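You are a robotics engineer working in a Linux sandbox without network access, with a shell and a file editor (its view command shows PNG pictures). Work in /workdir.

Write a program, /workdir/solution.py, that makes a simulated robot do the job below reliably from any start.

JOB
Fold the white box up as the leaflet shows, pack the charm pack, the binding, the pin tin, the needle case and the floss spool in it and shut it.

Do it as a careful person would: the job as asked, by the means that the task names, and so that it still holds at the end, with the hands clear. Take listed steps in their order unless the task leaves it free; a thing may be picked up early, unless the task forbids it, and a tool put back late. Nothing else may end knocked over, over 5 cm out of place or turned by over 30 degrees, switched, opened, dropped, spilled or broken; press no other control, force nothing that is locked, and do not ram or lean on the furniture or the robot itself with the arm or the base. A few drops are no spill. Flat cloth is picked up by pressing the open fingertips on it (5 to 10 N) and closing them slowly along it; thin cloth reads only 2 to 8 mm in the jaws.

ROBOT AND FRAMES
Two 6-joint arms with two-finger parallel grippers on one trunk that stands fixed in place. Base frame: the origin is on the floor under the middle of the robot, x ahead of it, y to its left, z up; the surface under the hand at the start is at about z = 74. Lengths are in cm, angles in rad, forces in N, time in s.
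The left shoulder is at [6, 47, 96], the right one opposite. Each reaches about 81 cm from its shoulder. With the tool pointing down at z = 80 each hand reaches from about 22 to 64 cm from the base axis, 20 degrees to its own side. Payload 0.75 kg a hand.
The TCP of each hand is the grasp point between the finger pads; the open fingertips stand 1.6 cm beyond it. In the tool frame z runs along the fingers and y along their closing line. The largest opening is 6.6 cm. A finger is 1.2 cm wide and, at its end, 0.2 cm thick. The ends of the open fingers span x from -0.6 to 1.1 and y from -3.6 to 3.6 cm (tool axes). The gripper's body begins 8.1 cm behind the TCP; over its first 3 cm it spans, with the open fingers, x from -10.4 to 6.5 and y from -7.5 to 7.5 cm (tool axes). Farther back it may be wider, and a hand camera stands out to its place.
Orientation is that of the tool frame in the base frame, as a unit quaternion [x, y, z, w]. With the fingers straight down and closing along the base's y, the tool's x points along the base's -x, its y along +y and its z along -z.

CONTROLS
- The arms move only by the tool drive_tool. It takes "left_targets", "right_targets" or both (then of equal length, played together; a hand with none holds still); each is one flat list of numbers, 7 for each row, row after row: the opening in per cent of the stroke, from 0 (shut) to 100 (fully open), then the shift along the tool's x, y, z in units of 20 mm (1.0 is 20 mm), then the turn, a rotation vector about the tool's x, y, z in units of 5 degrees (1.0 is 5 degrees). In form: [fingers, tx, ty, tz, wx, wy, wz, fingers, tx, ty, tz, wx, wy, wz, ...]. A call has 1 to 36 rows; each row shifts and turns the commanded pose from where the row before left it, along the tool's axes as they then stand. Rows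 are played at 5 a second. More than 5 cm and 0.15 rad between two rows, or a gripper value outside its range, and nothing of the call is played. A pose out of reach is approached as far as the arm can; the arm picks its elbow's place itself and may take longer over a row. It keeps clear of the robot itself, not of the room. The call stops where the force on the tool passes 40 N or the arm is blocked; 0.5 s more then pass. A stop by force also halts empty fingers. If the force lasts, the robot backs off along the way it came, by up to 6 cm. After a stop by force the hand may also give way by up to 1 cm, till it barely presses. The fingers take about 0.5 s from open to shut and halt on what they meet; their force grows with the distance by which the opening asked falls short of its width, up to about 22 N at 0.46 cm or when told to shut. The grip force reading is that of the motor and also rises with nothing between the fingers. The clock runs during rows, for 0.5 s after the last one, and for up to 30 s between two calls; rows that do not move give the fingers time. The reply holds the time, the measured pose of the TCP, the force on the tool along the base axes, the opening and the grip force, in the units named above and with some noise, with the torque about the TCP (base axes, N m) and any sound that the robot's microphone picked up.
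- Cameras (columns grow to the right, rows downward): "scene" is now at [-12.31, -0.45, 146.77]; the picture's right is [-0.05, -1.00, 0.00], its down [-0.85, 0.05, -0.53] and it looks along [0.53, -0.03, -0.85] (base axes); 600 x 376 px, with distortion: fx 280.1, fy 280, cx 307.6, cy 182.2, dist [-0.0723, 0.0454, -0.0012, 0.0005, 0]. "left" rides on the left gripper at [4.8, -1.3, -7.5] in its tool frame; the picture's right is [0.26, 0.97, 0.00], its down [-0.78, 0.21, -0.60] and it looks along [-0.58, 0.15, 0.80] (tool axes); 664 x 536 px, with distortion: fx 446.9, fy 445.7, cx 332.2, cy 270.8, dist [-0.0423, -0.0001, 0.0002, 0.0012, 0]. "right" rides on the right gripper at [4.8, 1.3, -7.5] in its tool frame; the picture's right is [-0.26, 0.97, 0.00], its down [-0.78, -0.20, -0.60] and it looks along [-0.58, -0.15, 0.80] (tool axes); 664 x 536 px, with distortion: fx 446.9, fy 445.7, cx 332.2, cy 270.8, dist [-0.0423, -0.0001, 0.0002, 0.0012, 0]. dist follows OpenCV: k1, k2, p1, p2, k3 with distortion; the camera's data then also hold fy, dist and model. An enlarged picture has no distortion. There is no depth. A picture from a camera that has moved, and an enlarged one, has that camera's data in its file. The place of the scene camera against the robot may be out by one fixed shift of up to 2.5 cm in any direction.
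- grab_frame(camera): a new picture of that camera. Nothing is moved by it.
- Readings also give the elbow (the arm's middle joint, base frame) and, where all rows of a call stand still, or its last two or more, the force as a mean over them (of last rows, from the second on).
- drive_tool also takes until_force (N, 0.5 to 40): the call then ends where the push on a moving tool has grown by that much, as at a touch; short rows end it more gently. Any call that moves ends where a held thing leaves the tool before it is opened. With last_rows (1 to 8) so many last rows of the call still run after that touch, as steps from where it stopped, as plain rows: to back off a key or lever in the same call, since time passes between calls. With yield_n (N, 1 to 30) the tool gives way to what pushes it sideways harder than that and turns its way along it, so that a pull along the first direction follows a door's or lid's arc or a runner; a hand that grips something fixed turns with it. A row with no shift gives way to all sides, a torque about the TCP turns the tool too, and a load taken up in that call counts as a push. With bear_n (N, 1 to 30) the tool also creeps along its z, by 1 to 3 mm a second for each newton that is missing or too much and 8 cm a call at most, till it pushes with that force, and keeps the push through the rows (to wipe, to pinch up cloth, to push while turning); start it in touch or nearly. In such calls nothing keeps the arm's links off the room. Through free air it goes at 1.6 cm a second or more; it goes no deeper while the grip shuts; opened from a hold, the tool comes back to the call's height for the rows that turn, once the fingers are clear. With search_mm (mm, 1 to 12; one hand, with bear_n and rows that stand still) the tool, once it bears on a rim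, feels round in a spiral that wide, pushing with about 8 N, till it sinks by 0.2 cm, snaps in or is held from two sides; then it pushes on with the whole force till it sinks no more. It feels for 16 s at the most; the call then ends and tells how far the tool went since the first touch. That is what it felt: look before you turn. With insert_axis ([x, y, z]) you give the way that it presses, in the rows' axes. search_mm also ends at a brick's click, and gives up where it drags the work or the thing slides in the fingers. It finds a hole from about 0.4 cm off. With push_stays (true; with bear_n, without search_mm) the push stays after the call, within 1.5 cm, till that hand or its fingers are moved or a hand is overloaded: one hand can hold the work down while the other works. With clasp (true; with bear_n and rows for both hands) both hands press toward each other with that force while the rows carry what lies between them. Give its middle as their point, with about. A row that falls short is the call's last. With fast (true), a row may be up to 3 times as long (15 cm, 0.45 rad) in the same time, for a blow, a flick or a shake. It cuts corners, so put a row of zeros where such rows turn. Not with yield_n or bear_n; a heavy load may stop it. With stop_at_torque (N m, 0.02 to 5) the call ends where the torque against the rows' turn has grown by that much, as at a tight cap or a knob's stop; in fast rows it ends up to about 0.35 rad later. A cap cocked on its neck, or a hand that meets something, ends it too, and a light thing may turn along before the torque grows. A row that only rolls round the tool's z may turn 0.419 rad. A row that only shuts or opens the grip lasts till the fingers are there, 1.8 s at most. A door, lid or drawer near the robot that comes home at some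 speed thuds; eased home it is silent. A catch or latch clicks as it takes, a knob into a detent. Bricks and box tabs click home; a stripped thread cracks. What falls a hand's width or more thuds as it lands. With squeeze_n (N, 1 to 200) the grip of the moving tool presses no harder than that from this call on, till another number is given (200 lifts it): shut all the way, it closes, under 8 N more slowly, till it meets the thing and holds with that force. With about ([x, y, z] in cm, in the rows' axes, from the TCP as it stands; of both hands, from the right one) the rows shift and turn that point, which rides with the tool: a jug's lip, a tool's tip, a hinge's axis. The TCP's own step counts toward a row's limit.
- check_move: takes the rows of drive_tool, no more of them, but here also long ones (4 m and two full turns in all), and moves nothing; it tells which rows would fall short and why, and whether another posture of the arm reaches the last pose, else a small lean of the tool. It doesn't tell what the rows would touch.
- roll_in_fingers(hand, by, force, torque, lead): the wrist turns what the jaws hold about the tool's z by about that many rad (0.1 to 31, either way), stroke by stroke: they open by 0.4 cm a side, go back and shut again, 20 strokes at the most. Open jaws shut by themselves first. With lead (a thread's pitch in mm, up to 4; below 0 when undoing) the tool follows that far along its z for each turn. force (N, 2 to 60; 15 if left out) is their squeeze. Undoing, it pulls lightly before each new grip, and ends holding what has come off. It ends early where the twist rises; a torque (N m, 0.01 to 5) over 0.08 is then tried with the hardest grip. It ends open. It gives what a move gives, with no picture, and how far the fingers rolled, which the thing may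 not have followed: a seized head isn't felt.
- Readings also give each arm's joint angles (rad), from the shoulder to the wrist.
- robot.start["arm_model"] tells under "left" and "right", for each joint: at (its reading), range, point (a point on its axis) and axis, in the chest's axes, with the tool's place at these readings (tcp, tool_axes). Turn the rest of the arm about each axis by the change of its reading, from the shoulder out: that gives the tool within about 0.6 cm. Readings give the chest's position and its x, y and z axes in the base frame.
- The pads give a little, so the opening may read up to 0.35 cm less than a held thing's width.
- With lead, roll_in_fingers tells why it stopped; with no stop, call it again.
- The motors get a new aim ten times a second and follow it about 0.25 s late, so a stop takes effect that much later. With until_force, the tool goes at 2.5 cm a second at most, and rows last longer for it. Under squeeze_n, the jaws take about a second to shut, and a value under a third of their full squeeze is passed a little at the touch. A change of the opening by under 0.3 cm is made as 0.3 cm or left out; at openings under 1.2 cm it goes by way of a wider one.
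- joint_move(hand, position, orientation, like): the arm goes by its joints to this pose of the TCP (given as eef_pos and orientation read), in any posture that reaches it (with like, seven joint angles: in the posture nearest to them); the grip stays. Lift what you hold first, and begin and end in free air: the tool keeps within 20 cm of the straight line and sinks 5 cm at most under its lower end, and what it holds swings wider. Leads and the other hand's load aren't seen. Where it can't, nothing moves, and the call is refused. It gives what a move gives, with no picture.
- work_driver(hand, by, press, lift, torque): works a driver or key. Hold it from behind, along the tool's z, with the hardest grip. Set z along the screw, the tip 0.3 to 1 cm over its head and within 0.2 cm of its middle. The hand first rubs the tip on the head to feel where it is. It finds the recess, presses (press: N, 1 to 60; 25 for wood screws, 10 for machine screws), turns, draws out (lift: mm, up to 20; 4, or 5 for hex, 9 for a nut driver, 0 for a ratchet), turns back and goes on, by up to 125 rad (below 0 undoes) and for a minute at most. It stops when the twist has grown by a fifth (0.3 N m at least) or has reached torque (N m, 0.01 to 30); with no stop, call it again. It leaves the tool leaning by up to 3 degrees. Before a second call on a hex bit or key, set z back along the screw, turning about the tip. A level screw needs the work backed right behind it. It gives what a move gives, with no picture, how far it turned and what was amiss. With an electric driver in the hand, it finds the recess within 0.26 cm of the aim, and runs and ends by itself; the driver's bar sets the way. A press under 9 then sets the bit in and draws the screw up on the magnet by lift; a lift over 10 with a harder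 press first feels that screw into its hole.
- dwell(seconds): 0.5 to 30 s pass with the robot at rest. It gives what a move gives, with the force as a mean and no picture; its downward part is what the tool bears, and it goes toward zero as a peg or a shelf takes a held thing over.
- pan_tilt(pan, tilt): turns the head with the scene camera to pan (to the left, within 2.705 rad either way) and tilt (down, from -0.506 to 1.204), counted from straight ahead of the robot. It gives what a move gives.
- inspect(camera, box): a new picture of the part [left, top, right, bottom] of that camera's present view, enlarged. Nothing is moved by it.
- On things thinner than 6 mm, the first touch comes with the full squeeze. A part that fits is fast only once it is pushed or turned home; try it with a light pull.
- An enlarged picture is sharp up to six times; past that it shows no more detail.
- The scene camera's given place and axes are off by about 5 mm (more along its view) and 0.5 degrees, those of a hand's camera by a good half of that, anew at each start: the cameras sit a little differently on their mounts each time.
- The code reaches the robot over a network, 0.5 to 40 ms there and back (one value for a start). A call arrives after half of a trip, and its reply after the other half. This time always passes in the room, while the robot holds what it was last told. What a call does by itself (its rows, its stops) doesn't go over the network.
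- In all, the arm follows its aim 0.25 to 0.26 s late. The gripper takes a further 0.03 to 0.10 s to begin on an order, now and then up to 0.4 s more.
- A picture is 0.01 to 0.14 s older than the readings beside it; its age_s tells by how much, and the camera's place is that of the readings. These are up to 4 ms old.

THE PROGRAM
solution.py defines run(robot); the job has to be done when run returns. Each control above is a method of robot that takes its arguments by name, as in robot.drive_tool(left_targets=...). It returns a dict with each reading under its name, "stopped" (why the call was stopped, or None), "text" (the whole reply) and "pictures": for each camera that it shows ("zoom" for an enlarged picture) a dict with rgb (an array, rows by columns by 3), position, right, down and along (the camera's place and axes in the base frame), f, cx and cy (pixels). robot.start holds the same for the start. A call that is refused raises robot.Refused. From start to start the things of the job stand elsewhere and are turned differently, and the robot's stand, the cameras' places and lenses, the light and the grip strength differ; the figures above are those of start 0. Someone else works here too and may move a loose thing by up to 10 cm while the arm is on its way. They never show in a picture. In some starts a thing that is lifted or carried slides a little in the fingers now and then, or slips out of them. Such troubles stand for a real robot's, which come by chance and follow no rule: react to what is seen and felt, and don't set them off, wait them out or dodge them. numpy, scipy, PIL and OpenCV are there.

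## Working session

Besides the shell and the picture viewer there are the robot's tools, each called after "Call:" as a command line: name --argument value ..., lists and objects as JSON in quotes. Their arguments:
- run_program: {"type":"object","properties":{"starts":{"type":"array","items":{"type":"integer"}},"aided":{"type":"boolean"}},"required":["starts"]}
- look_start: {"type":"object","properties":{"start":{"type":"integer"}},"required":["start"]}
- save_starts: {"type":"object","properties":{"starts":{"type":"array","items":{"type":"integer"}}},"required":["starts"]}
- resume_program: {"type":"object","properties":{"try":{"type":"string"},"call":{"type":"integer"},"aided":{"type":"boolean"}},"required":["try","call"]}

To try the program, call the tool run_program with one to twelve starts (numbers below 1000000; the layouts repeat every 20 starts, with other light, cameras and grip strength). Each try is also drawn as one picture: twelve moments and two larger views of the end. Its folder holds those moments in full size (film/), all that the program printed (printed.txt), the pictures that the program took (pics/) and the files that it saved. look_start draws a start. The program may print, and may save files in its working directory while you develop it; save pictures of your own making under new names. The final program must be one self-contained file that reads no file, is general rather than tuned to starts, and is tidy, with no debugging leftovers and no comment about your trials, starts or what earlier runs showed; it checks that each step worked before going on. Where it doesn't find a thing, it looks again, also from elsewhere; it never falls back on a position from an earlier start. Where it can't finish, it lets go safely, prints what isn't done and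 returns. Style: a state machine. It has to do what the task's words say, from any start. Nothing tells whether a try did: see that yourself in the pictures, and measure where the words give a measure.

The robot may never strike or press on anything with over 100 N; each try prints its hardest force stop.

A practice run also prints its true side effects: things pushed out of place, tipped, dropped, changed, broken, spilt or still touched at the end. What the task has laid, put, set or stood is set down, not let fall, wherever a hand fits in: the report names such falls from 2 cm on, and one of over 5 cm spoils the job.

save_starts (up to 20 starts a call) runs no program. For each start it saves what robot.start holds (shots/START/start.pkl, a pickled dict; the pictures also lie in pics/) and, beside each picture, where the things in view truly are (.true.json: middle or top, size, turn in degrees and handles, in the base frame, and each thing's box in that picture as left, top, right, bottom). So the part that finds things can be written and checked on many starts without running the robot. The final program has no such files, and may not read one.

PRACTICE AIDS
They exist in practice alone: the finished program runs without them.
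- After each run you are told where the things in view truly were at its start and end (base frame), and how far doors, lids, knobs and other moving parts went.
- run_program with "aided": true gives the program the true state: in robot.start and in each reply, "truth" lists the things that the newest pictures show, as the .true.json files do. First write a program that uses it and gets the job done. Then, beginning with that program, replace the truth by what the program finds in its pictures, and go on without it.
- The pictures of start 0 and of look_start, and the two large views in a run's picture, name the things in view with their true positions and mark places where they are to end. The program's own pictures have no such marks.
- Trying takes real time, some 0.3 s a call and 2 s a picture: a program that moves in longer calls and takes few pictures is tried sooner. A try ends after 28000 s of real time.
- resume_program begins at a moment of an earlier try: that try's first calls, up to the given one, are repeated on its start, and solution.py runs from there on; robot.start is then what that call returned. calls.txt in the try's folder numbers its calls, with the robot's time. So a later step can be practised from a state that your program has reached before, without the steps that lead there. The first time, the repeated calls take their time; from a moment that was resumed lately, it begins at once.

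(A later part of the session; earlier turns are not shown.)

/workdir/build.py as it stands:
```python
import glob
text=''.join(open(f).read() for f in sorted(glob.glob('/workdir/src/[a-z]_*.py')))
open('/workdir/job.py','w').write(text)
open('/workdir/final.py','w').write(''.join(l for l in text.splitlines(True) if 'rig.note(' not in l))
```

```bash
cd /workdir && python3 build.py && wc -l final.py && cat final.py | sed -n 1,420p
```

```text
1632 final.py
"""Folds the white mailer box, packs the quilting kit into it and shuts the lid.

Lengths are in cm, forces in N and angles in degrees (joint angles in rad). Moves are planned in the
box frame: its origin lies on the table under the middle of the floor panel, U points to the right
side wall, V to the lid. Hand poses are those of the point between the fingertips.
"""
from collections import namedtuple
from contextlib import suppress

import cv2
import numpy as np
from scipy.ndimage import map_coordinates
from scipy.optimize import least_squares
from scipy.spatial.transform import Rotation

TABLE = 74.0
U, V, UP = np.eye(3)


class Trouble(Exception):
    """A step could not be done."""


def cosd(angle):
    return np.cos(np.radians(angle))


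def sind(angle):
    return np.sin(np.radians(angle))


def vec(*parts):
    return np.array(parts, float)


def unit(a):
    return a / np.maximum(np.linalg.norm(a, axis=-1, keepdims=True), 1e-9)


def spin(rotvec):
    """Rotation matrix of a rotation vector in rad."""
    return cv2.Rodrigues(np.asarray(rotvec, float))[0]


def turn(axis, angle):
    return spin(np.radians(angle) * axis)


def rotvec(matrix):
    return Rotation.from_matrix(matrix).as_rotvec()


def steps(first, last, size):
    """Values after 'first' up to 'last', at most 'size' apart."""
    return np.linspace(first, last, int(np.ceil(abs(last - first) / size - 1e-9) or 1) + 1)[1:]


# ---------------------------------------------------------------- the box

HALF_CARD = 0.15
Panel = namedtuple('Panel', 'parent hinge out corners cut')


def blank():
    """The panels of the flat blank. 'cut' tells which sides of the outline are cut and not creased."""
    def both_halves(half):
        return half + [(-u, v) for u, v in reversed(half)]

    table = {
        'floor': (None, 0, V, both_halves([(9.15, -9.66), (9.15, 9.66)]), '0000'),
        'front': ('floor', 9.66, -V, both_halves([(9.25, -14.45), (9.25, -9.66)]), '1010'),
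        'top': ('front', 14.45, -V, both_halves([(8.9, -15.12), (8.9, -14.45)]), '1010'),
        'inner': ('top', 15.12, -V, both_halves([(8.55, -19.6), (8.86, -15.12)]), '1011'),
        'back': ('floor', 9.66, V, both_halves([(9.15, 9.66), (9.15, 14.46)]), '1010'),
        'lid': ('back', 14.46, V, both_halves([(8.58, 14.46), (8.58, 32.6)]), '0000'),
        'tuck': ('lid', 32.6, V, both_halves([(8.15, 32.6), (7.0, 36.5)]), '1110'),
    }
    for side, s in (('left', -1), ('right', 1)):
        for name, parent, hinge, out, corners, cut in (
                ('side', 'floor', 9.15, s * U, [(9.15, -9.3), (13.95, -9.3), (13.95, 9.3), (9.15, 9.3)], '0100'),
                ('front ear', side + ' side', 9.3, -V,
                 [(9.45, -9.3), (9.45, -15.2), (12.7, -15.2), (13.75, -13.2), (13.75, -9.3)], '11110'),
                ('back ear', side + ' side', 9.3, V,
                 [(9.45, 9.3), (13.75, 9.3), (13.75, 12.85), (12.7, 14.78), (9.45, 14.78)], '01111'),
                ('wing', 'lid', 8.58, s * U,
                 [(8.58, 15.05), (10.1, 15.7), (11.2, 16.85), (12.65, 19.2), (12.65, 30.35), (8.58, 31.97)], '111110')):
            table[f'{side} {name}'] = (parent, hinge, out, [(s * u, v) for u, v in corners], cut)
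    for s in (-1, 1):
        table[f'tab {s}'] = ('inner', 19.6, -V, [(s * u, v) for u, v in (
            (3.2, -19.6), (3.35, -19.88), (6.55, -19.88), (6.7, -19.6))], '1110')
    return {name: Panel(parent, hinge * out + HALF_CARD * UP, out, np.array(corners, float), cut)
            for name, (parent, hinge, out, corners, cut) in table.items()}


PANELS = blank()
CREASES = [name for name, panel in PANELS.items() if panel.parent and not name.startswith('tab')]


def outlines():
    """Points along all panel outlines, and the half planes that bound each panel."""
    points, bounds = [], np.zeros((len(PANELS), 6, 3))
    for k, panel in enumerate(PANELS.values()):
        for i, (a, b) in enumerate(zip(panel.corners, np.roll(panel.corners, -1, 0))):
            length, along = np.linalg.norm(b - a), unit(b - a)
            out = vec(along[1], -along[0])
            out *= np.sign(out @ (a - panel.corners.mean(0)))
            bounds[k, i] = *out, -out @ a
            if length > 1:
                points += [(*(a + along * s), HALF_CARD, *out, 0, k, panel.cut[i] == '1')
                           for s in np.linspace(0.3, length - 0.3, int(length / 0.5))]
    points = np.array(points)
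    return points[:, :3], points[:, 3:6], points[:, 6].astype(int), points[:, 7] > 0, bounds


RIM, RIM_OUT, RIM_PANEL, RIM_CUT, BOUNDS = outlines()


class Box:
    """The place of the box on the table (x, y, yaw) and the angles of its creases."""

    def __init__(self, place, angles=()):
        self.place = np.array(place, float)
        self.angle = {**dict.fromkeys(CREASES, 0.0), **dict(angles)}

    @property
    def origin(self):
        return vec(*self.place[:2], TABLE)

    @property
    def axes(self):
        return turn(UP, self.place[2])

    def bent(self, angles):
        return Box(self.place, {**self.angle, **angles})

    def outside(self, p):
        return self.origin + np.asarray(p, float) @ self.axes.T

    def inside(self, p):
        return (p - self.origin) @ self.axes

    def frames(self):
        """Turn and shift that take each panel from the flat blank to the base frame."""
        done = {None: (self.axes, self.origin)}
        for name, panel in PANELS.items():
            R, t = done[panel.parent]
            fold = turn(vec(panel.out[1], -panel.out[0], 0), self.angle.get(name, 0.0))
            done[name] = R @ fold, t + R @ (panel.hinge - fold @ panel.hinge)
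        return (np.array([done[name][i] for name in PANELS]) for i in (0, 1))

    def rim(self):
        R, t = self.frames()
        return np.einsum('nij,nj->ni', R[RIM_PANEL], RIM) + t[RIM_PANEL]

    def rim_seen(self, eye):
        """The rim points that show as an edge from 'eye': index, shift to that edge, and a vector that
        points outward across it and is as long as the edge looks."""
        R, t = self.frames()
        points = self.rim()
        out, face = np.einsum('nij,nj->ni', R[RIM_PANEL], RIM_OUT), R[RIM_PANEL, :, 2]
        sight, along = unit(points - eye), np.cross(out, face)
        face = -face * np.sign((face * sight).sum(1))[:, None]
        across = unit(np.cross(sight, along))
        across *= np.sign((across * out).sum(1))[:, None]
        shift = HALF_CARD * RIM_CUT[:, None] * face
        start = np.einsum('kj,kji->ki', eye - t, R)[:, None]

        def first_hit(targets):
            ray = (targets - eye) @ R
            reach = (HALF_CARD - start[..., 2]) / (ray[..., 2] + 1e-9)
            hit = start[..., :2] + reach[..., None] * ray[..., :2]
            within = (hit @ BOUNDS[..., :2].transpose(0, 2, 1) + BOUNDS[:, None, :, 2]).max(2) <= 0
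            within[RIM_PANEL, np.arange(len(RIM))] = False
            return np.where(within & (reach > 0), reach, np.inf).min(0)

        clear = first_hit(points + shift) > 1 - 0.45 / np.linalg.norm(points - eye, axis=1)
        against_table = np.isinf(first_hit(points + shift + 0.25 * across))
        cut_shows = RIM_CUT & ((out * sight).sum(1) < -0.3)
        index = np.flatnonzero(clear & (against_table | cut_shows))
        return index, shift[index], (across * np.linalg.norm(np.cross(sight, along), axis=1)[:, None])[index]


# ---------------------------------------------------------------- seeing

class View:
    """A picture, its camera, and the steps from white card to something darker in it."""
    DIRECTIONS = 12

    def __init__(self, picture):
        self.rgb = picture['rgb']
        self.eye = np.array(picture['position'], float)
        self.axes = Rotation.from_matrix(np.array([picture[k] for k in ('right', 'down', 'along')]).T).as_matrix()
        self.focal = vec(picture['f'], picture.get('fy', picture['f']))
        self.centre = vec(picture['cx'], picture['cy'])
        self.distortion = picture.get('dist', np.zeros(5))
        self.size = np.array(self.rgb.shape[1::-1])
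        red, _, blue = cv2.split(cv2.GaussianBlur(self.rgb.astype(np.float32), (0, 0), 0.8))
        level = np.percentile(blue, 95)
        dark = cv2.morphologyEx((red < 0.38 * np.percentile(red, 95)).astype(np.uint8), cv2.MORPH_OPEN, np.ones((9, 9)))
        self.hidden = cv2.dilate(dark, np.ones((7, 7))) > 0
        white = np.maximum(cv2.dilate(blue, np.ones((5, 5))), 0.6 * level)
        self.fall = [-cv2.Sobel(blue, cv2.CV_32F, *order) / 8 / white * ~self.hidden for order in ((1, 0), (0, 1))]
        self.maps = {}

    def project(self, points, camera=None):
        eye, axes = camera or (self.eye, self.axes)
        local = (points - eye) @ axes
        depth = np.maximum(local[..., 2], 0.5 * np.hypot(local[..., 0], local[..., 1]))
        x, y = local[..., 0] / depth, local[..., 1] / depth
        k1, k2, p1, p2, k3 = self.distortion
        r2 = x * x + y * y
        k = 1 + r2 * (k1 + r2 * (k2 + r2 * k3))
        return self.centre + self.focal * np.stack(
            [x * k + 2 * p1 * x * y + p2 * (r2 + 2 * x * x), y * k + p1 * (r2 + 2 * y * y) + 2 * p2 * x * y], -1)

    def edge_normals(self, points, across):
        """Directions in the picture that cross the edges at these points outward."""
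        pixels = self.project(points)
        along = unit(self.project(points + 0.05 * unit(np.cross(across, points - self.eye))) - pixels)
        normals = along[:, ::-1] * [1, -1]
        return normals * np.sign(((self.project(points + 0.05 * across) - pixels) * normals).sum(1))[:, None]

    def shows(self, pixels):
        index = np.clip(np.rint(pixels), 0, self.size - 1).astype(int)
        return ((pixels > 3) & (pixels < self.size - 4)).all(-1) & ~self.hidden[index[..., 1], index[..., 0]]

    @staticmethod
    def strength(along, aside):
        return np.clip((along - 0.02) / 0.035, 0, 1) * (np.abs(aside) < 0.6 * along)

    def support(self, pixels, normals, slack):
        """How well an edge with these normals shows within 'slack' of these pixels, from 0 to 1."""
        if slack not in self.maps:
            gx, gy = self.fall
            size = 2 * slack + 1
            self.maps[slack] = np.array([
                cv2.blur(cv2.dilate(self.strength(gx * cosd(a) + gy * sind(a), gx * sind(a) - gy * cosd(a))
                                    .astype(np.float32), np.ones((size, size))), (size, size))
                for a in np.arange(self.DIRECTIONS) * 360 / self.DIRECTIONS])
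        index = np.clip(np.rint(pixels), 0, self.size - 1).astype(int)
        way = np.rint(np.arctan2(normals[..., 1], normals[..., 0]) / (2 * np.pi) * self.DIRECTIONS).astype(int)
        return np.where(self.shows(pixels), self.maps[slack][way % self.DIRECTIONS, index[..., 1], index[..., 0]], 0.2)

    def nearest(self, pixels, normals, radius):
        """The edges nearest to these pixels along their normals, and where one was found."""
        offsets = np.arange(-radius - 1, radius + 1.1, 0.5)
        line = pixels[:, None] + offsets[:, None] * normals[:, None]
        gx, gy = (map_coordinates(g, [line[..., 1], line[..., 0]], order=1) for g in self.fall)
        along = gx * normals[:, :1] + gy * normals[:, 1:]
        score = self.strength(along, gx * normals[:, 1:] - gy * normals[:, :1])[:, 2:-2]
        before, here, after = along[:, :-4], along[:, 2:-2], along[:, 4:]
        peak = (here >= along[:, 1:-3]) & (here >= along[:, 3:-1])
        best = (score * peak * (1 - 0.6 * np.abs(offsets[2:-2]) / radius)).argmax(1)
        at = np.arange(len(best)), best
        bend = np.minimum(before[at] - 2 * here[at] + after[at], -1e-6)
        offset = offsets[2:-2][best] + np.clip(0.5 * (before[at] - after[at]) / bend, -0.5, 0.5)
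        return pixels + offset[:, None] * normals, (score * peak)[at] * self.shows(pixels) > 0.3


def edges_of(box, view):
    """Index, shift, place and picture normal of the rim points that should show in this view."""
    index, shift, across = box.rim_seen(view.eye)
    points = box.rim()[index] + shift
    return index, shift, points, view.edge_normals(points, across)


def agreement(box, view, radius=2):
    """The share of the expected edges that the picture shows, and their number."""
    _, _, points, normals = edges_of(box, view)
    pixels = view.project(points)
    found = view.nearest(pixels, normals, radius)[1].sum()
    return found / max(view.shows(pixels).sum(), 30), found


def search_place(box, view, reach, swing, step):
    """The box at the place within 'reach' and 'swing' where its edges suit the picture best."""
    _, _, points, normals = edges_of(box, view)
    keep = np.linalg.norm(view.project(points) - view.size / 2, axis=1) < view.size[0]
    points, normals = (a[keep][::1 + keep.sum() // 250] for a in (points, normals))
    if not len(points):
        return box
    middle = points.mean(0)
    slack = int(np.ceil(0.7 * step * view.focal[0] / np.median(np.linalg.norm(points - view.eye, axis=1))))
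    turn_step = np.degrees(step / np.sqrt(((points - middle) ** 2).sum(1).mean()))
    grid = steps(-reach - step, reach, step)
    shifts = np.array([(x, y, 0) for x in grid for y in grid])
    best = -1, box
    for yaw in steps(-swing - turn_step, swing, turn_step):
        R = turn(UP, yaw)
        pixels = view.project((middle + (points - middle) @ R.T) + shifts[:, None])
        score = view.support(pixels, normals @ R[:2, :2], slack).mean(1)
        if score.max() > best[0]:
            origin = middle + R @ (box.origin - middle) + shifts[score.argmax()]
            best = score.max(), Box((*origin[:2], box.place[2] + yaw), box.angle)
    return best[1]


def likeliest(boxes, view):
    """The one of these boxes that suits the picture best."""
    def score(box):
        index, shift, across = box.rim_seen(view.eye)
        points = box.rim()[index] + shift
        support = view.support(view.project(points), view.edge_normals(points, across), 1)
        return (support - 0.35) @ np.linalg.norm(across, axis=1)

    return max(boxes, key=score)


def fit_edges(view, model, spread, radii):
    """Gauss-Newton fit to the picture's edges. model(x) gives a function from x to pixels, and their normals."""
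    x = np.zeros(len(spread))
    for radius in radii:
        place, normals = model(x)
        pixels = place(x)
        found, good = view.nearest(pixels, normals, radius)
        slope = np.array([((place(x + 0.01 * d) - pixels) * normals).sum(1) / 0.01 for d in np.diag(spread)]).T
        miss, now, change = ((pixels - found) * normals).sum(1), x / spread, np.zeros(len(x))
        for _ in range(4):
            weight = good / (1 + ((miss + slope @ change) / (0.4 * radius)) ** 2) ** 2 / (0.5 * radius) ** 2
            change = -np.linalg.solve(slope.T @ (slope * weight[:, None]) + np.eye(len(x)),
                                      slope.T @ (weight * miss) + now)
        x = x + change * spread
    return x


def fit_box(box, view, doubt):
    """Refines place and crease angles; 'doubt' holds the spread of the angles that may have changed."""
    def varied(x):
        return Box(box.place + x[:3], {**box.angle, **{c: box.angle[c] + d for c, d in zip(doubt, x[3:])}})

    def model(x):
        index, shift, _, normals = edges_of(varied(x), view)
        return lambda y: view.project(varied(y).rim()[index] + shift), normals

    return varied(fit_edges(view, model, vec(1, 1, 3, *doubt.values()), (6, 4, 3, 2)))


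def track(box, view, windows):
    """Fits a box that lies about right; the creases in 'windows' may be anywhere between their limits."""
    loose = ('left side', 'right side') if box.angle['front'] < 85 else ()
    doubt = {**dict.fromkeys(loose, 2), **dict.fromkeys(windows, 8)}
    for _ in range(2):
        for crease, (low, high) in windows.items():
            box = likeliest([box.bent({crease: angle}) for angle in steps(low - 2.5, high, 2.5)], view)
        starts = [Box(box.place + box.axes @ shift, box.angle) for shift in 0.7 * np.array([U, -U, V, -V, 0 * U])]
        if 'lid' in windows:
            starts += [box.bent({'back': box.angle['back'] + d, 'lid': box.angle['lid'] - d}) for d in (-10, 10)]
        box = likeliest([fit_box(start, view, doubt) for start in starts], view)
        box = box.bent({crease: np.clip(box.angle[crease], low - 6, high + 6) for crease, (low, high) in windows.items()})
    return box


def displaced(camera, x):
    return camera[0] + x[:3], spin(x[3:]) @ camera[1]


def fit_camera(box, view, spread, radii):
    """Moves the view's camera to where the box's edges suit its picture."""
    start = view.eye, view.axes

    def model(x):
        view.eye, view.axes = displaced(start, x)
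        _, _, points, normals = edges_of(box, view)
        return lambda y: view.project(points, displaced(start, y)), normals

    view.eye, view.axes = displaced(start, fit_edges(view, model, np.repeat(spread, 3), radii))


def align_camera(box, view):
    """Like fit_camera, for a camera that may be centimetres and degrees from where it is thought to be."""
    seen = search_place(box, view, 5.0, 8, 0.6)
    view.eye, view.axes = box.outside(seen.inside(view.eye)), box.axes @ seen.axes.T @ view.axes
    fit_camera(box, view, (1.5, 0.06), (24, 16, 10, 6, 4, 3))


# ---------------------------------------------------------------- the arms

JOINTS = [0, 1, 3, 4, 5, 6]
STIFFNESS = vec(4300, 26500, 22700, 1000, 3700, 1040)  # of the joints, in N cm per rad
PLAY = np.radians([0.25, 0.55, 0.46, 0.2, 0.13, 0.32])  # by which friction keeps them behind their command
OPEN = 6.6
TIP = 1.6

# A pose to go to, the opening of the fingers, and the (force, point) pairs with which the hand is to push there.
Aim = namedtuple('Aim', 'p R width pushes', defaults=(None, ()))


def grip_axes(closing, pointing):
    """Tool axes with the fingers closing along one direction and pointing about along the other."""
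    y = unit(closing)
    z = unit(pointing - (pointing @ y) * y)
    return np.array([np.cross(y, z), y, z]).T


def upright(yaw, lean=0, toward=0):
    """Tool axes with the camera looking to the bearing 'yaw' and the fingers leaning to the bearing 'toward'."""
    return turn(vec(sind(toward), -cosd(toward), 0), lean) @ turn(UP, yaw) @ np.diag([-1, 1, -1])


class Arm:
    """Kinematics from the joints to the point between the fingertips."""

    def __init__(self, model, chest):
        self.home, points, axes, self.limits = (np.array(model[k], float)[JOINTS]
                                                for k in ('at', 'point', 'axis', 'range'))
        self.points, self.axes = points + chest, unit(axes)
        self.limits[5] = -9, 9
        self.tool = Rotation.from_matrix(np.transpose(model['tool_axes'])).as_matrix()
        self.tip = np.add(model['tcp'], chest) + TIP * self.tool[:, 2]

    def forward(self, q):
        """Place, axes and Jacobian of the tool."""
        R, t, points, axes = np.eye(3), np.zeros(3), [], []
        for point, axis, angle in zip(self.points, self.axes, q - self.home):
            points.append(R @ point + t)
            axes.append(R @ axis)
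            R = R @ spin(angle * axis)
            t = points[-1] - R @ point
        tip = R @ self.tip + t
        return tip, R @ self.tool, np.vstack([np.cross(axes, tip - points).T, np.transpose(axes)])
```

```bash
cd /workdir && sed -n 420,860p final.py
```

```text
        return tip, R @ self.tool, np.vstack([np.cross(axes, tip - points).T, np.transpose(axes)])

    def solve(self, p, R, q):
        """Joint angles near q for that pose, and by how much they miss it."""
        weight = np.repeat([1, 20], 3)
        for _ in range(60):
            p_now, R_now, jacobian = self.forward(q)
            miss = np.r_[p - p_now, rotvec(R @ R_now.T)] * weight
            if np.linalg.norm(miss) < 1e-3:
                break
            jacobian = jacobian * weight[:, None]
            change = np.linalg.solve(jacobian.T @ jacobian + 0.5 * np.eye(6), jacobian.T @ miss)
            q = np.clip(q + change / max(1, np.abs(change).max() / 0.3), *self.limits.T)
        return q, np.linalg.norm(miss)

    def shifted(self, p, R, q, change):
        """The pose p, R after the joints have changed from q by that much."""
        (p0, R0, _), (p1, R1, _) = self.forward(q), self.forward(q + change)
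        return p + p1 - p0, R1 @ R0.T @ R


class Hand:
    """Moves one hand in the box frame, allowing for the offsets, the give and the friction of its joints."""

    def __init__(self, rig, name):
        self.rig, self.name = rig, name
        self.arm = Arm(rig.last['arm_model'][name], np.array(rig.last['chest position']))
        self.offsets, self.mount, self.lag = np.zeros((3, 6))
        self.opening = min(self.width, OPEN)
        self.take_stock()

    def read(self, key):
        return np.array(self.rig.last[f'{self.name}_{key}'], float)

    @property
    def q(self):
        return self.read('joint angles')[JOINTS]

    @property
    def width(self):
        return float(self.read('gripper_width'))

    @property
    def force(self):
        return self.read('contact_force') @ self.rig.box.axes

    def pose_read(self):
        R = Rotation.from_quat(self.read('orientation')).as_matrix()
        return self.read('eef_pos') + TIP * R[:, 2], R

    def pose_in_base(self):
        return self.arm.shifted(*self.pose_read(), self.q, self.offsets)

    def pose(self):
        p, R = self.pose_in_base()
        return self.rig.box.inside(p), self.rig.box.axes.T @ R

    def fingertip(self, toward):
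        """The tip of the finger that stands on that side."""
        p, R = self.pose()
        return p + np.sign(R[:, 1] @ toward) * R[:, 1] * self.width / 2

    def take_stock(self):
        """Plans on from where the hand has got to."""
        self.command = self.arm.shifted(*self.pose_read(), self.q, PLAY * self.lag)
        self.goal = *self.pose_in_base(), np.zeros(6)
        self.joints = self.arm.solve(*self.goal[:2], self.q + self.offsets)[0]

    def in_base(self, aim):
        box = self.rig.box
        wrench = sum((np.r_[box.axes @ f, box.axes @ np.cross(at - aim.p, f)] for f, at in aim.pushes), np.zeros(6))
        return box.outside(aim.p), box.axes @ aim.R, wrench

    def between(self, start, end, step):
        """Poses and wrenches from one goal to the next, turning the way round that the wrist allows."""
        (p0, R0, f0), (p1, R1, f1) = start, end
        swing = np.cross(R0[:, 2], R1[:, 2])
        swing = unit(swing) * np.arctan2(np.linalg.norm(swing), R0[:, 2] @ R1[:, 2])
        twist = rotvec((spin(swing) @ R0).T @ R1)[2]

        def at(t):
            return p0 + (p1 - p0) * t, spin(swing * t) @ R0 @ spin(twist * t * UP), f0 + (f1 - f0) * t

        if abs(twist) > 0.3:
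            q = self.joints
            for t in steps(0, 1, 0.17):
                q = self.arm.solve(*at(t)[:2], q)[0]
            twist -= 2 * np.pi * np.sign(twist) * (abs(q[5]) > np.pi)
        rows = max(np.linalg.norm(p1 - p0) / step, np.hypot(np.linalg.norm(swing), twist) / 0.11, 1)
        return [at(t) for t in steps(0, 1, 1 / rows)]

    def rows(self, way, step):
        rows = []
        for aim in way:
            if aim.width is not None:
                self.opening = np.clip(aim.width, 0, OPEN)
            goal = self.in_base(aim)
            for p, R, wrench in self.between(self.goal, goal, step):
                q = self.arm.solve(p, R, self.joints)[0]
                self.lag, self.joints = np.clip(self.lag + np.degrees(q - self.joints) / 0.12, -1, 1), q
                give = self.arm.forward(q)[2].T @ wrench / STIFFNESS
                (p0, R0), (p, R) = self.command, self.arm.shifted(p, R, q, PLAY * self.lag + give - self.offsets)
                shift, swing = p - p0 - TIP * (R - R0)[:, 2], rotvec(R0.T @ R)
                n = int(max(np.linalg.norm(shift) / 4.9, np.linalg.norm(swing) / 0.148)) + 1
                rows += [(self.opening / OPEN * 100, *(shift @ R0 @ spin(swing * i / n) / (2 * n)),
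                          *(np.degrees(swing) / (5 * n))) for i in range(n)]
                self.command = p, R
            self.goal = goal
        return rows

    def go(self, *way, step=2.5, **options):
        """Follows the aims; tells whether it got through without a stop."""
        return self.rig.drive({self: way}, step, **options)

    def fly(self, *way, **options):
        """Like go, for a way that ends in free air."""
        through = self.go(*way, step=3.2, **options)
        self.take_stock()
        return through

    def settle(self, *way, **options):
        """Like fly, and corrects what is left of the way."""
        through = self.fly(*way, **options)
        for _ in range(2):
            p, R = self.pose()
            if through and np.abs(np.r_[way[-1].p - p, 10 * rotvec(way[-1].R @ R.T)]).max() > 0.25:
                through = self.fly(way[-1])
        return through

    def visit(self, x, y, height, R=None, width=None, **options):
        """Flies to a pose given in the base frame; upright as it is turned, if no axes are given."""
        if R is None:
            ahead = -self.pose_in_base()[1][:, 0]
            R = upright(np.degrees(np.arctan2(ahead[1], ahead[0])))
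        box = self.rig.box
        return self.fly(Aim(box.inside(vec(x, y, TABLE + height)), box.axes.T @ R, width), **options)

    def reaches(self, aim):
        return self.arm.solve(*self.in_base(aim)[:2], self.q)[1] < 0.05

    def roll_room(self, way):
        """How far the wrist's roll stays from its limits along that way, in rad."""
        q, rolls = self.q, []
        for aim in way:
            q = self.arm.solve(*self.in_base(aim)[:2], q)[0]
            rolls.append(q[5])
        rolls = np.unwrap(rolls)
        return np.pi - np.abs(rolls - 2 * np.pi * np.round((rolls.max() + rolls.min()) / (4 * np.pi))).max()

    def best_way_round(self, plan):
        """+1 or -1: the way round of the hand for which plan(way round) leaves the wrist more room."""
        return max((1, -1), key=lambda flip: self.roll_room(plan(flip)))

    def camera(self, sight, errors=None):
        """Where the hand's camera truly was at that sight, given joint offsets and mount errors."""
        offsets, mount = (self.offsets, self.mount) if errors is None else errors.reshape(2, 6)
        q, (p, R), (eye, axes) = sight
        eye, axes = displaced(((eye - p) @ R, R.T @ axes), mount)
        p, R = self.arm.shifted(p, R, q, offsets)
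        return p + R @ eye, R @ axes

    def look(self):
        """A view from the hand's camera, and the sight: the joint angles, tool pose and camera as read."""
        view = View(self.rig.call('grab_frame', camera=self.name)['pictures'][self.name])
        sight = self.q, self.pose_read(), (view.eye, view.axes)
        view.eye, view.axes = self.camera(sight)
        return view, sight


# ---------------------------------------------------------------- the robot and what it knows

BEFORE_LEFT_ARM = vec(43, 21, 0)  # the middle of the part of the table that is searched for the blank
LOOKOUT = {'left': (36, 32, 30), 'right': (33, -26, 28)}  # where a hand is out of the scene camera's way
ASIDE = (36, 46, 30)  # another such place for the left hand

# Poses from which the hands' cameras see the table in front of the left arm, in as unlike postures as they work in.
SIGHTS = {
    'left': [(33, 25, 19, upright(0)), (35, 20, 10, upright(60)), (42, 11, 10, upright(90, 25, -90)),
             (33, 16, 10, upright(0, 25, 0)), (45, 30, 14, upright(-90, 25, 90)), (43, 42, 11, upright(-90, 15, 0)),
             (51, 26, 10, upright(-140))],
    'right': [(30, -2, 19, upright(60)), (35, 3, 11, upright(90, 10, 60)), (40, 14, 10, upright(90, 45, 70)),
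              (30, 12, 10, upright(0, 40, 70)), (28, 2, 10, upright(40, 5, 70))]}


class Rig:
    """The robot with its hands and cameras, and the box as last seen."""

    def __init__(self, robot):
        self.robot, self.last = robot, robot.start
        self.box = Box(BEFORE_LEFT_ARM)
        self.left, self.right = Hand(self, 'left'), Hand(self, 'right')
        self.scene, self.scene_error = None, np.zeros(6)
        self.clicks = 0

    def call(self, control, **arguments):
        reply = getattr(self.robot, control)(**arguments)
        if 'left_eef_pos' in reply:
            self.last = reply
        self.clicks += reply['text'].count('click')
        return reply

    def drive(self, ways, step=2.5, **options):
        """Moves the hands along their ways together; tells whether they got through without a stop."""
        rows = {hand: hand.rows(way, step) for hand, way in ways.items()}
        count = max(map(len, rows.values()))
        for own in rows.values():
            own += [(own[-1][0], 0, 0, 0, 0, 0, 0)] * (count - len(own))
        for i in range(0, count, 36):
            targets = {hand.name + '_targets': np.ravel(own[i:i + 36]).tolist() for hand, own in rows.items()}
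            if self.call('drive_tool', **targets, **options)['stopped']:
                for hand in ways:
                    hand.lag = np.zeros(6)
                    hand.take_stock()
                return False
        return True

    def wait(self, seconds):
        self.call('dwell', seconds=seconds)

    def park(self, hand):
        for _ in range(3):
            if hand.visit(*LOOKOUT[hand.name]):
                return
            p, R = hand.pose()
            hand.fly(Aim(p + np.clip(20 - p[2], 1, 8) * UP, R, OPEN))

    def turn_head(self, pan):
        self.call('pan_tilt', pan=pan, tilt=0.97)
        self.scene = View(self.call('grab_frame', camera='scene')['pictures']['scene'])

    def find_blank(self):
        """Searches the table for the flat blank; tells whether it was found."""
        guess = Box(BEFORE_LEFT_ARM)
        view = self.zoom(guess.rim(), 13)
        self.box = fit_box(search_place(guess, view, 13, 40, 1.2), view, {})
        return self.align_scene()

    def align_scene(self):
        """Takes the scene camera's error from a view of the flat blank; tells whether the blank showed well."""
        view = self.zoom(self.box.rim(), 5)
        align_camera(self.box, view)
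        fit_camera(self.box, view, (1, 0.01), (3, 2))
        if agreement(self.box, view)[0] < 0.7:
            return False
        self.scene_error = np.r_[view.eye - self.scene.eye, rotvec(view.axes @ self.scene.axes.T)]
        return True

    def zoom(self, points, margin):
        """An enlarged view of the scene camera that shows these points."""
        around = (points[:, None] + margin * np.array([U, -U, V, -V])).reshape(-1, 3)
        pixels = self.scene.project(around, displaced((self.scene.eye, self.scene.axes), self.scene_error))
        low, high, size = pixels.min(0), pixels.max(0), self.scene.size
        half = size / 2 * np.clip(((high - low) / size).max(), 1 / 6, 1)
        middle = np.clip((low + high) / 2, half, size - half)
        reply = self.call('inspect', camera='scene', box=np.r_[middle - half, middle + half].astype(int).tolist())
        view = View(reply['pictures']['zoom'])
        view.eye, view.axes = displaced((view.eye, view.axes), self.scene_error)
        return view

    def measure(self, cases, wide):
        """Seeks the box near where it was, or in a wide ring round that; tells whether it was found."""
        reach, swing, step = (13, 40, 1.2) if wide else (3, 9, 0.5)
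        boxes = [self.box.bent({c: np.mean(limits) for c, limits in case.items()}) for case in cases]
        view = self.zoom(np.vstack([box.rim() for box in (self.box, *boxes)]), reach + 0.5)
        boxes = [search_place(box, view, reach, swing, step) for box in boxes]
        if wide:
            boxes = [fit_box(box, view, dict.fromkeys(case, 30)) for box, case in zip(boxes, cases)]
            view = self.zoom(np.vstack([box.rim() for box in boxes]), 3.5)
        seen = likeliest([track(box, view, case) for box, case in zip(boxes, cases)], view)
        if agreement(seen, view)[0] <= 0.55:
            return False
        self.box = seen
        return True

    def look(self, *cases):
        """Measures the box anew. Each case that may have come about holds the limits of the angles of the creases
        that were worked on."""
        sagging = {c: self.box.angle[c] + vec(-6, 6) for c in ('back', 'lid') if self.box.angle['back'] > 15}
        cases = [{**sagging, **case} for case in cases or [{}]]
        if self.measure(cases, wide=False) or self.measure(cases, wide=True):
            return
        self.left.visit(*ASIDE)
        self.turn_head(0.3)
        if not self.measure(cases, wide=True):
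            raise Trouble('the box is not to be seen')
        self.park(self.left)

    def calibrate(self):
        """Finds the errors of the joints and cameras from sights of the flat blank; tells whether that worked."""
        before, sights = self.box.place, []
        for hand in (self.left, self.right):
            for pose in SIGHTS[hand.name]:
                hand.visit(*pose)
                view, sight = hand.look()
                align_camera(self.box, view)
                share, count = agreement(self.box, view)
                if share > 0.6 and count > 50:
                    index, shift, points, normals = edges_of(self.box, view)
                    pixels, good = view.nearest(view.project(points), normals, 2)
                    sights.append((hand, sight, view, *(a[good] for a in (index, shift, pixels, normals))))
            self.park(hand)
        self.look()
        if np.abs((self.box.place - before) / [1, 1, 3]).max() > 0.5 or any(
                sum(sight[0] is hand for sight in sights) < 3 for hand in (self.left, self.right)):
            return False
        spread = np.r_[2, 2, 3, 2 * ([0.04] * 6 + [0.25] * 3 + [0.005] * 3)]

        def misses(x):
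            rim, errors = Box(before + x[:3]).rim(), {self.left: x[3:15], self.right: x[15:]}
            return np.concatenate([x / spread] + [
                ((view.project(rim[index] + shift, hand.camera(sight, errors[hand])) - pixels) * normals).sum(1) / 10
                for hand, sight, view, index, shift, pixels, normals in sights])

        x = least_squares(misses, np.zeros(len(spread)), x_scale=spread, loss='soft_l1', max_nfev=15).x
        self.box = Box(before + x[:3])
        for hand, errors in ((self.left, x[3:15]), (self.right, x[15:])):
            hand.offsets, hand.mount = errors.reshape(2, 6)
            hand.take_stock()
        return self.align_scene()


# ---------------------------------------------------------------- working the card

def press_on(hand, p, R, force, width):
    """Sets the fingertips on the card at p and presses it to the table."""
    hand.fly(Aim(p + 7.5 * UP, R, width), squeeze_n=200)
    hand.settle(Aim(p + 1.2 * UP, R))
    hand.go(Aim(p + 0.1 * UP, R), Aim(p + 0.1 * UP, R, None, [(-5 * UP, p)]), step=0.5)
    p, trim = hand.pose()[0], 0
    for _ in range(3):
        hand.go(Aim(p, R, None, [(-(force + trim) * UP, p)]))
        short = force + 2 - hand.force[2]
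        if abs(short) < 3:
            break
        trim += 0.8 * short
    return p, force + trim


def lift_off(hand, height=7.5):
    p, R = hand.pose()
    hand.fly(Aim(p, R), Aim(p + 0.8 * UP, R), Aim(p * [1, 1, 0] + height * UP, R))


def slide(hand, place):
    """Pins the floor with both fingertips and slides the box to that place. It cannot be turned that way."""
    box, R = hand.rig.box, upright(-90)
    p, force = press_on(hand, vec(0, 0, 0), R, 9, OPEN)
    way = box.inside(Box(place).origin)
    hand.go(*[Aim(p + way * t, R, None, [(force * (0.2 * unit(way) - UP), p + way * t)]) for t in steps(0, 1, 0.07)])
    lift_off(hand)
    hand.rig.box = Box((*place[:2], box.place[2]), box.angle)


def take_hold(hand, p, R, width, back=7):
    """Comes in along the fingers and shuts them at p."""
    hand.fly(Aim(p - back * R[:, 2], R, width), squeeze_n=200)
    hand.settle(Aim(p, R))
    hand.go(Aim(p, R, width / 2), *[Aim(p, R, 0)] * 3)


def let_go(hand, width, back=7):
    p, R = hand.pose()
    hand.fly(Aim(p, R, width / 2), Aim(p, R, width), Aim(p, R), Aim(p - back * R[:, 2], R))


FRONT_GRIP = Aim(vec(-3, -9.3, 2.5), upright(0, 10, 0))


def side_grip(box, side):
    """Where a side wall that stands is taken hold of."""
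    return Aim(PANELS[side].out * (9.15 + 2.5 * cosd(box.angle[side])) + vec(0, -2, 2.2), upright(-90))


def carry(hand, grip, place):
    """Takes the box by a wall that stands and moves it over the table to that place."""
    box = hand.rig.box
    take_hold(hand, grip.p, grip.R, 3.5)
    p, R = hand.pose()
    way, yaw = box.inside(Box(place).outside(p)) - p, place[2] - box.place[2]
    hand.go(*[Aim(p + way * t, turn(UP, yaw * t) @ R) for t in steps(0, 1, 0.1)])
    let_go(hand, 3.5)
    hand.rig.box = Box(place, box.angle)


def hold_front(hand):
    """Takes the locked front wall and bears down on it."""
    take_hold(hand, FRONT_GRIP.p, FRONT_GRIP.R, 3.5)
    p = hand.pose()[0]
    hand.go(Aim(p, FRONT_GRIP.R, 0, [(-10 * UP, p)]))


class Stroke:
    """Bends a flap up with one hand: one fingertip pins the card inside the crease, the other one takes the
    flap's edge, and the hand rolls about the first. A stroke from past the upright goes on to press the flap over."""
    PIN, BITE = 17, 21

    def __init__(self, hand, crease):
        panel = PANELS[crease]
        self.hand, self.out, self.rest = hand, panel.out, hand.rig.box.angle[crease]
        self.hinge = panel.hinge * [1, 1, 0]
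        self.span = (panel.corners @ panel.out[:2]).max() - panel.hinge @ panel.out
        self.flat = self.rest < 12
        self.lean, self.trim, self.tip, self.inside = -3 if self.flat else -1.5, 0, self.hinge, 0
        self.flip = hand.best_way_round(lambda flip: [
            Aim(self.hinge, grip_axes(flip * self.across(lean), self.across(lean - 90))) for lean in (-5, 20, 45)])

    def across(self, lean):
        return self.out * cosd(lean) + UP * sind(lean)

    def aim(self, lean, width, opening=None, press=0, share=0, pull=0, height=0):
        """The pose with the inner fingertip in its place. 'share' of the pressure is for the outer one."""
        tip, across = self.tip + height * UP, self.across(lean)
        pushes = [(-(press + self.trim) * UP - pull * self.out, tip + share * width * self.out)] if press else ()
        return Aim(tip + across * width / 2, grip_axes(self.flip * across, self.across(lean - 90)),
                   width if opening is None else opening, pushes)

    def adjust(self, press, gain):
        """Trims the pressure by the force that is read; gives how far that was out."""
        short = press + 2 - self.hand.force[2]
        self.trim = np.clip(self.trim + gain * short, -5, 8 if self.flat else 5)
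        return abs(short)

    def set_down(self):
        """Stands the inner fingertip on the card and shuts the outer one against the flap's edge."""
        hand, reach = self.hand, self.span * cosd(self.rest)
        room = self.span * cosd(self.rest - 8 * (30 < self.rest < 58))
        inside = 1.1 if self.flat else min(self.span - (self.rest < 55) * 1.5, 5.9 - room)
        self.tip, width = self.hinge - inside * self.out, min(OPEN, inside + room + 0.7)
        press, share = (self.BITE, 0.4) if self.flat else (self.PIN, 0)
        hand.fly(self.aim(0, width, height=7.5), squeeze_n=8 if self.rest < 30 else 10 if self.rest < 45 else 14)
        hand.settle(self.aim(0, width, height=1.2))
        hand.go(self.aim(0, width, height=-0.1), self.aim(0, width, press=10, height=-0.1), step=0.5)
        self.tip = hand.fingertip(-self.out)
        self.inside = (self.hinge - self.tip) @ self.out
        nipped = self.inside + reach - 0.1
        tight = self.span - 0.9 if self.flat else min(nipped - 0.5, self.inside + self.span * cosd(52))
        hand.go(*[self.aim(self.lean, w, width, press, share) for w in (width, width)],
                *[self.aim(self.lean, w, tight, press, share) for w in (width - 0.3, nipped, nipped, nipped)])
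        for _ in range(3):
            if self.adjust(press, 0.9) < 3:
                break
```

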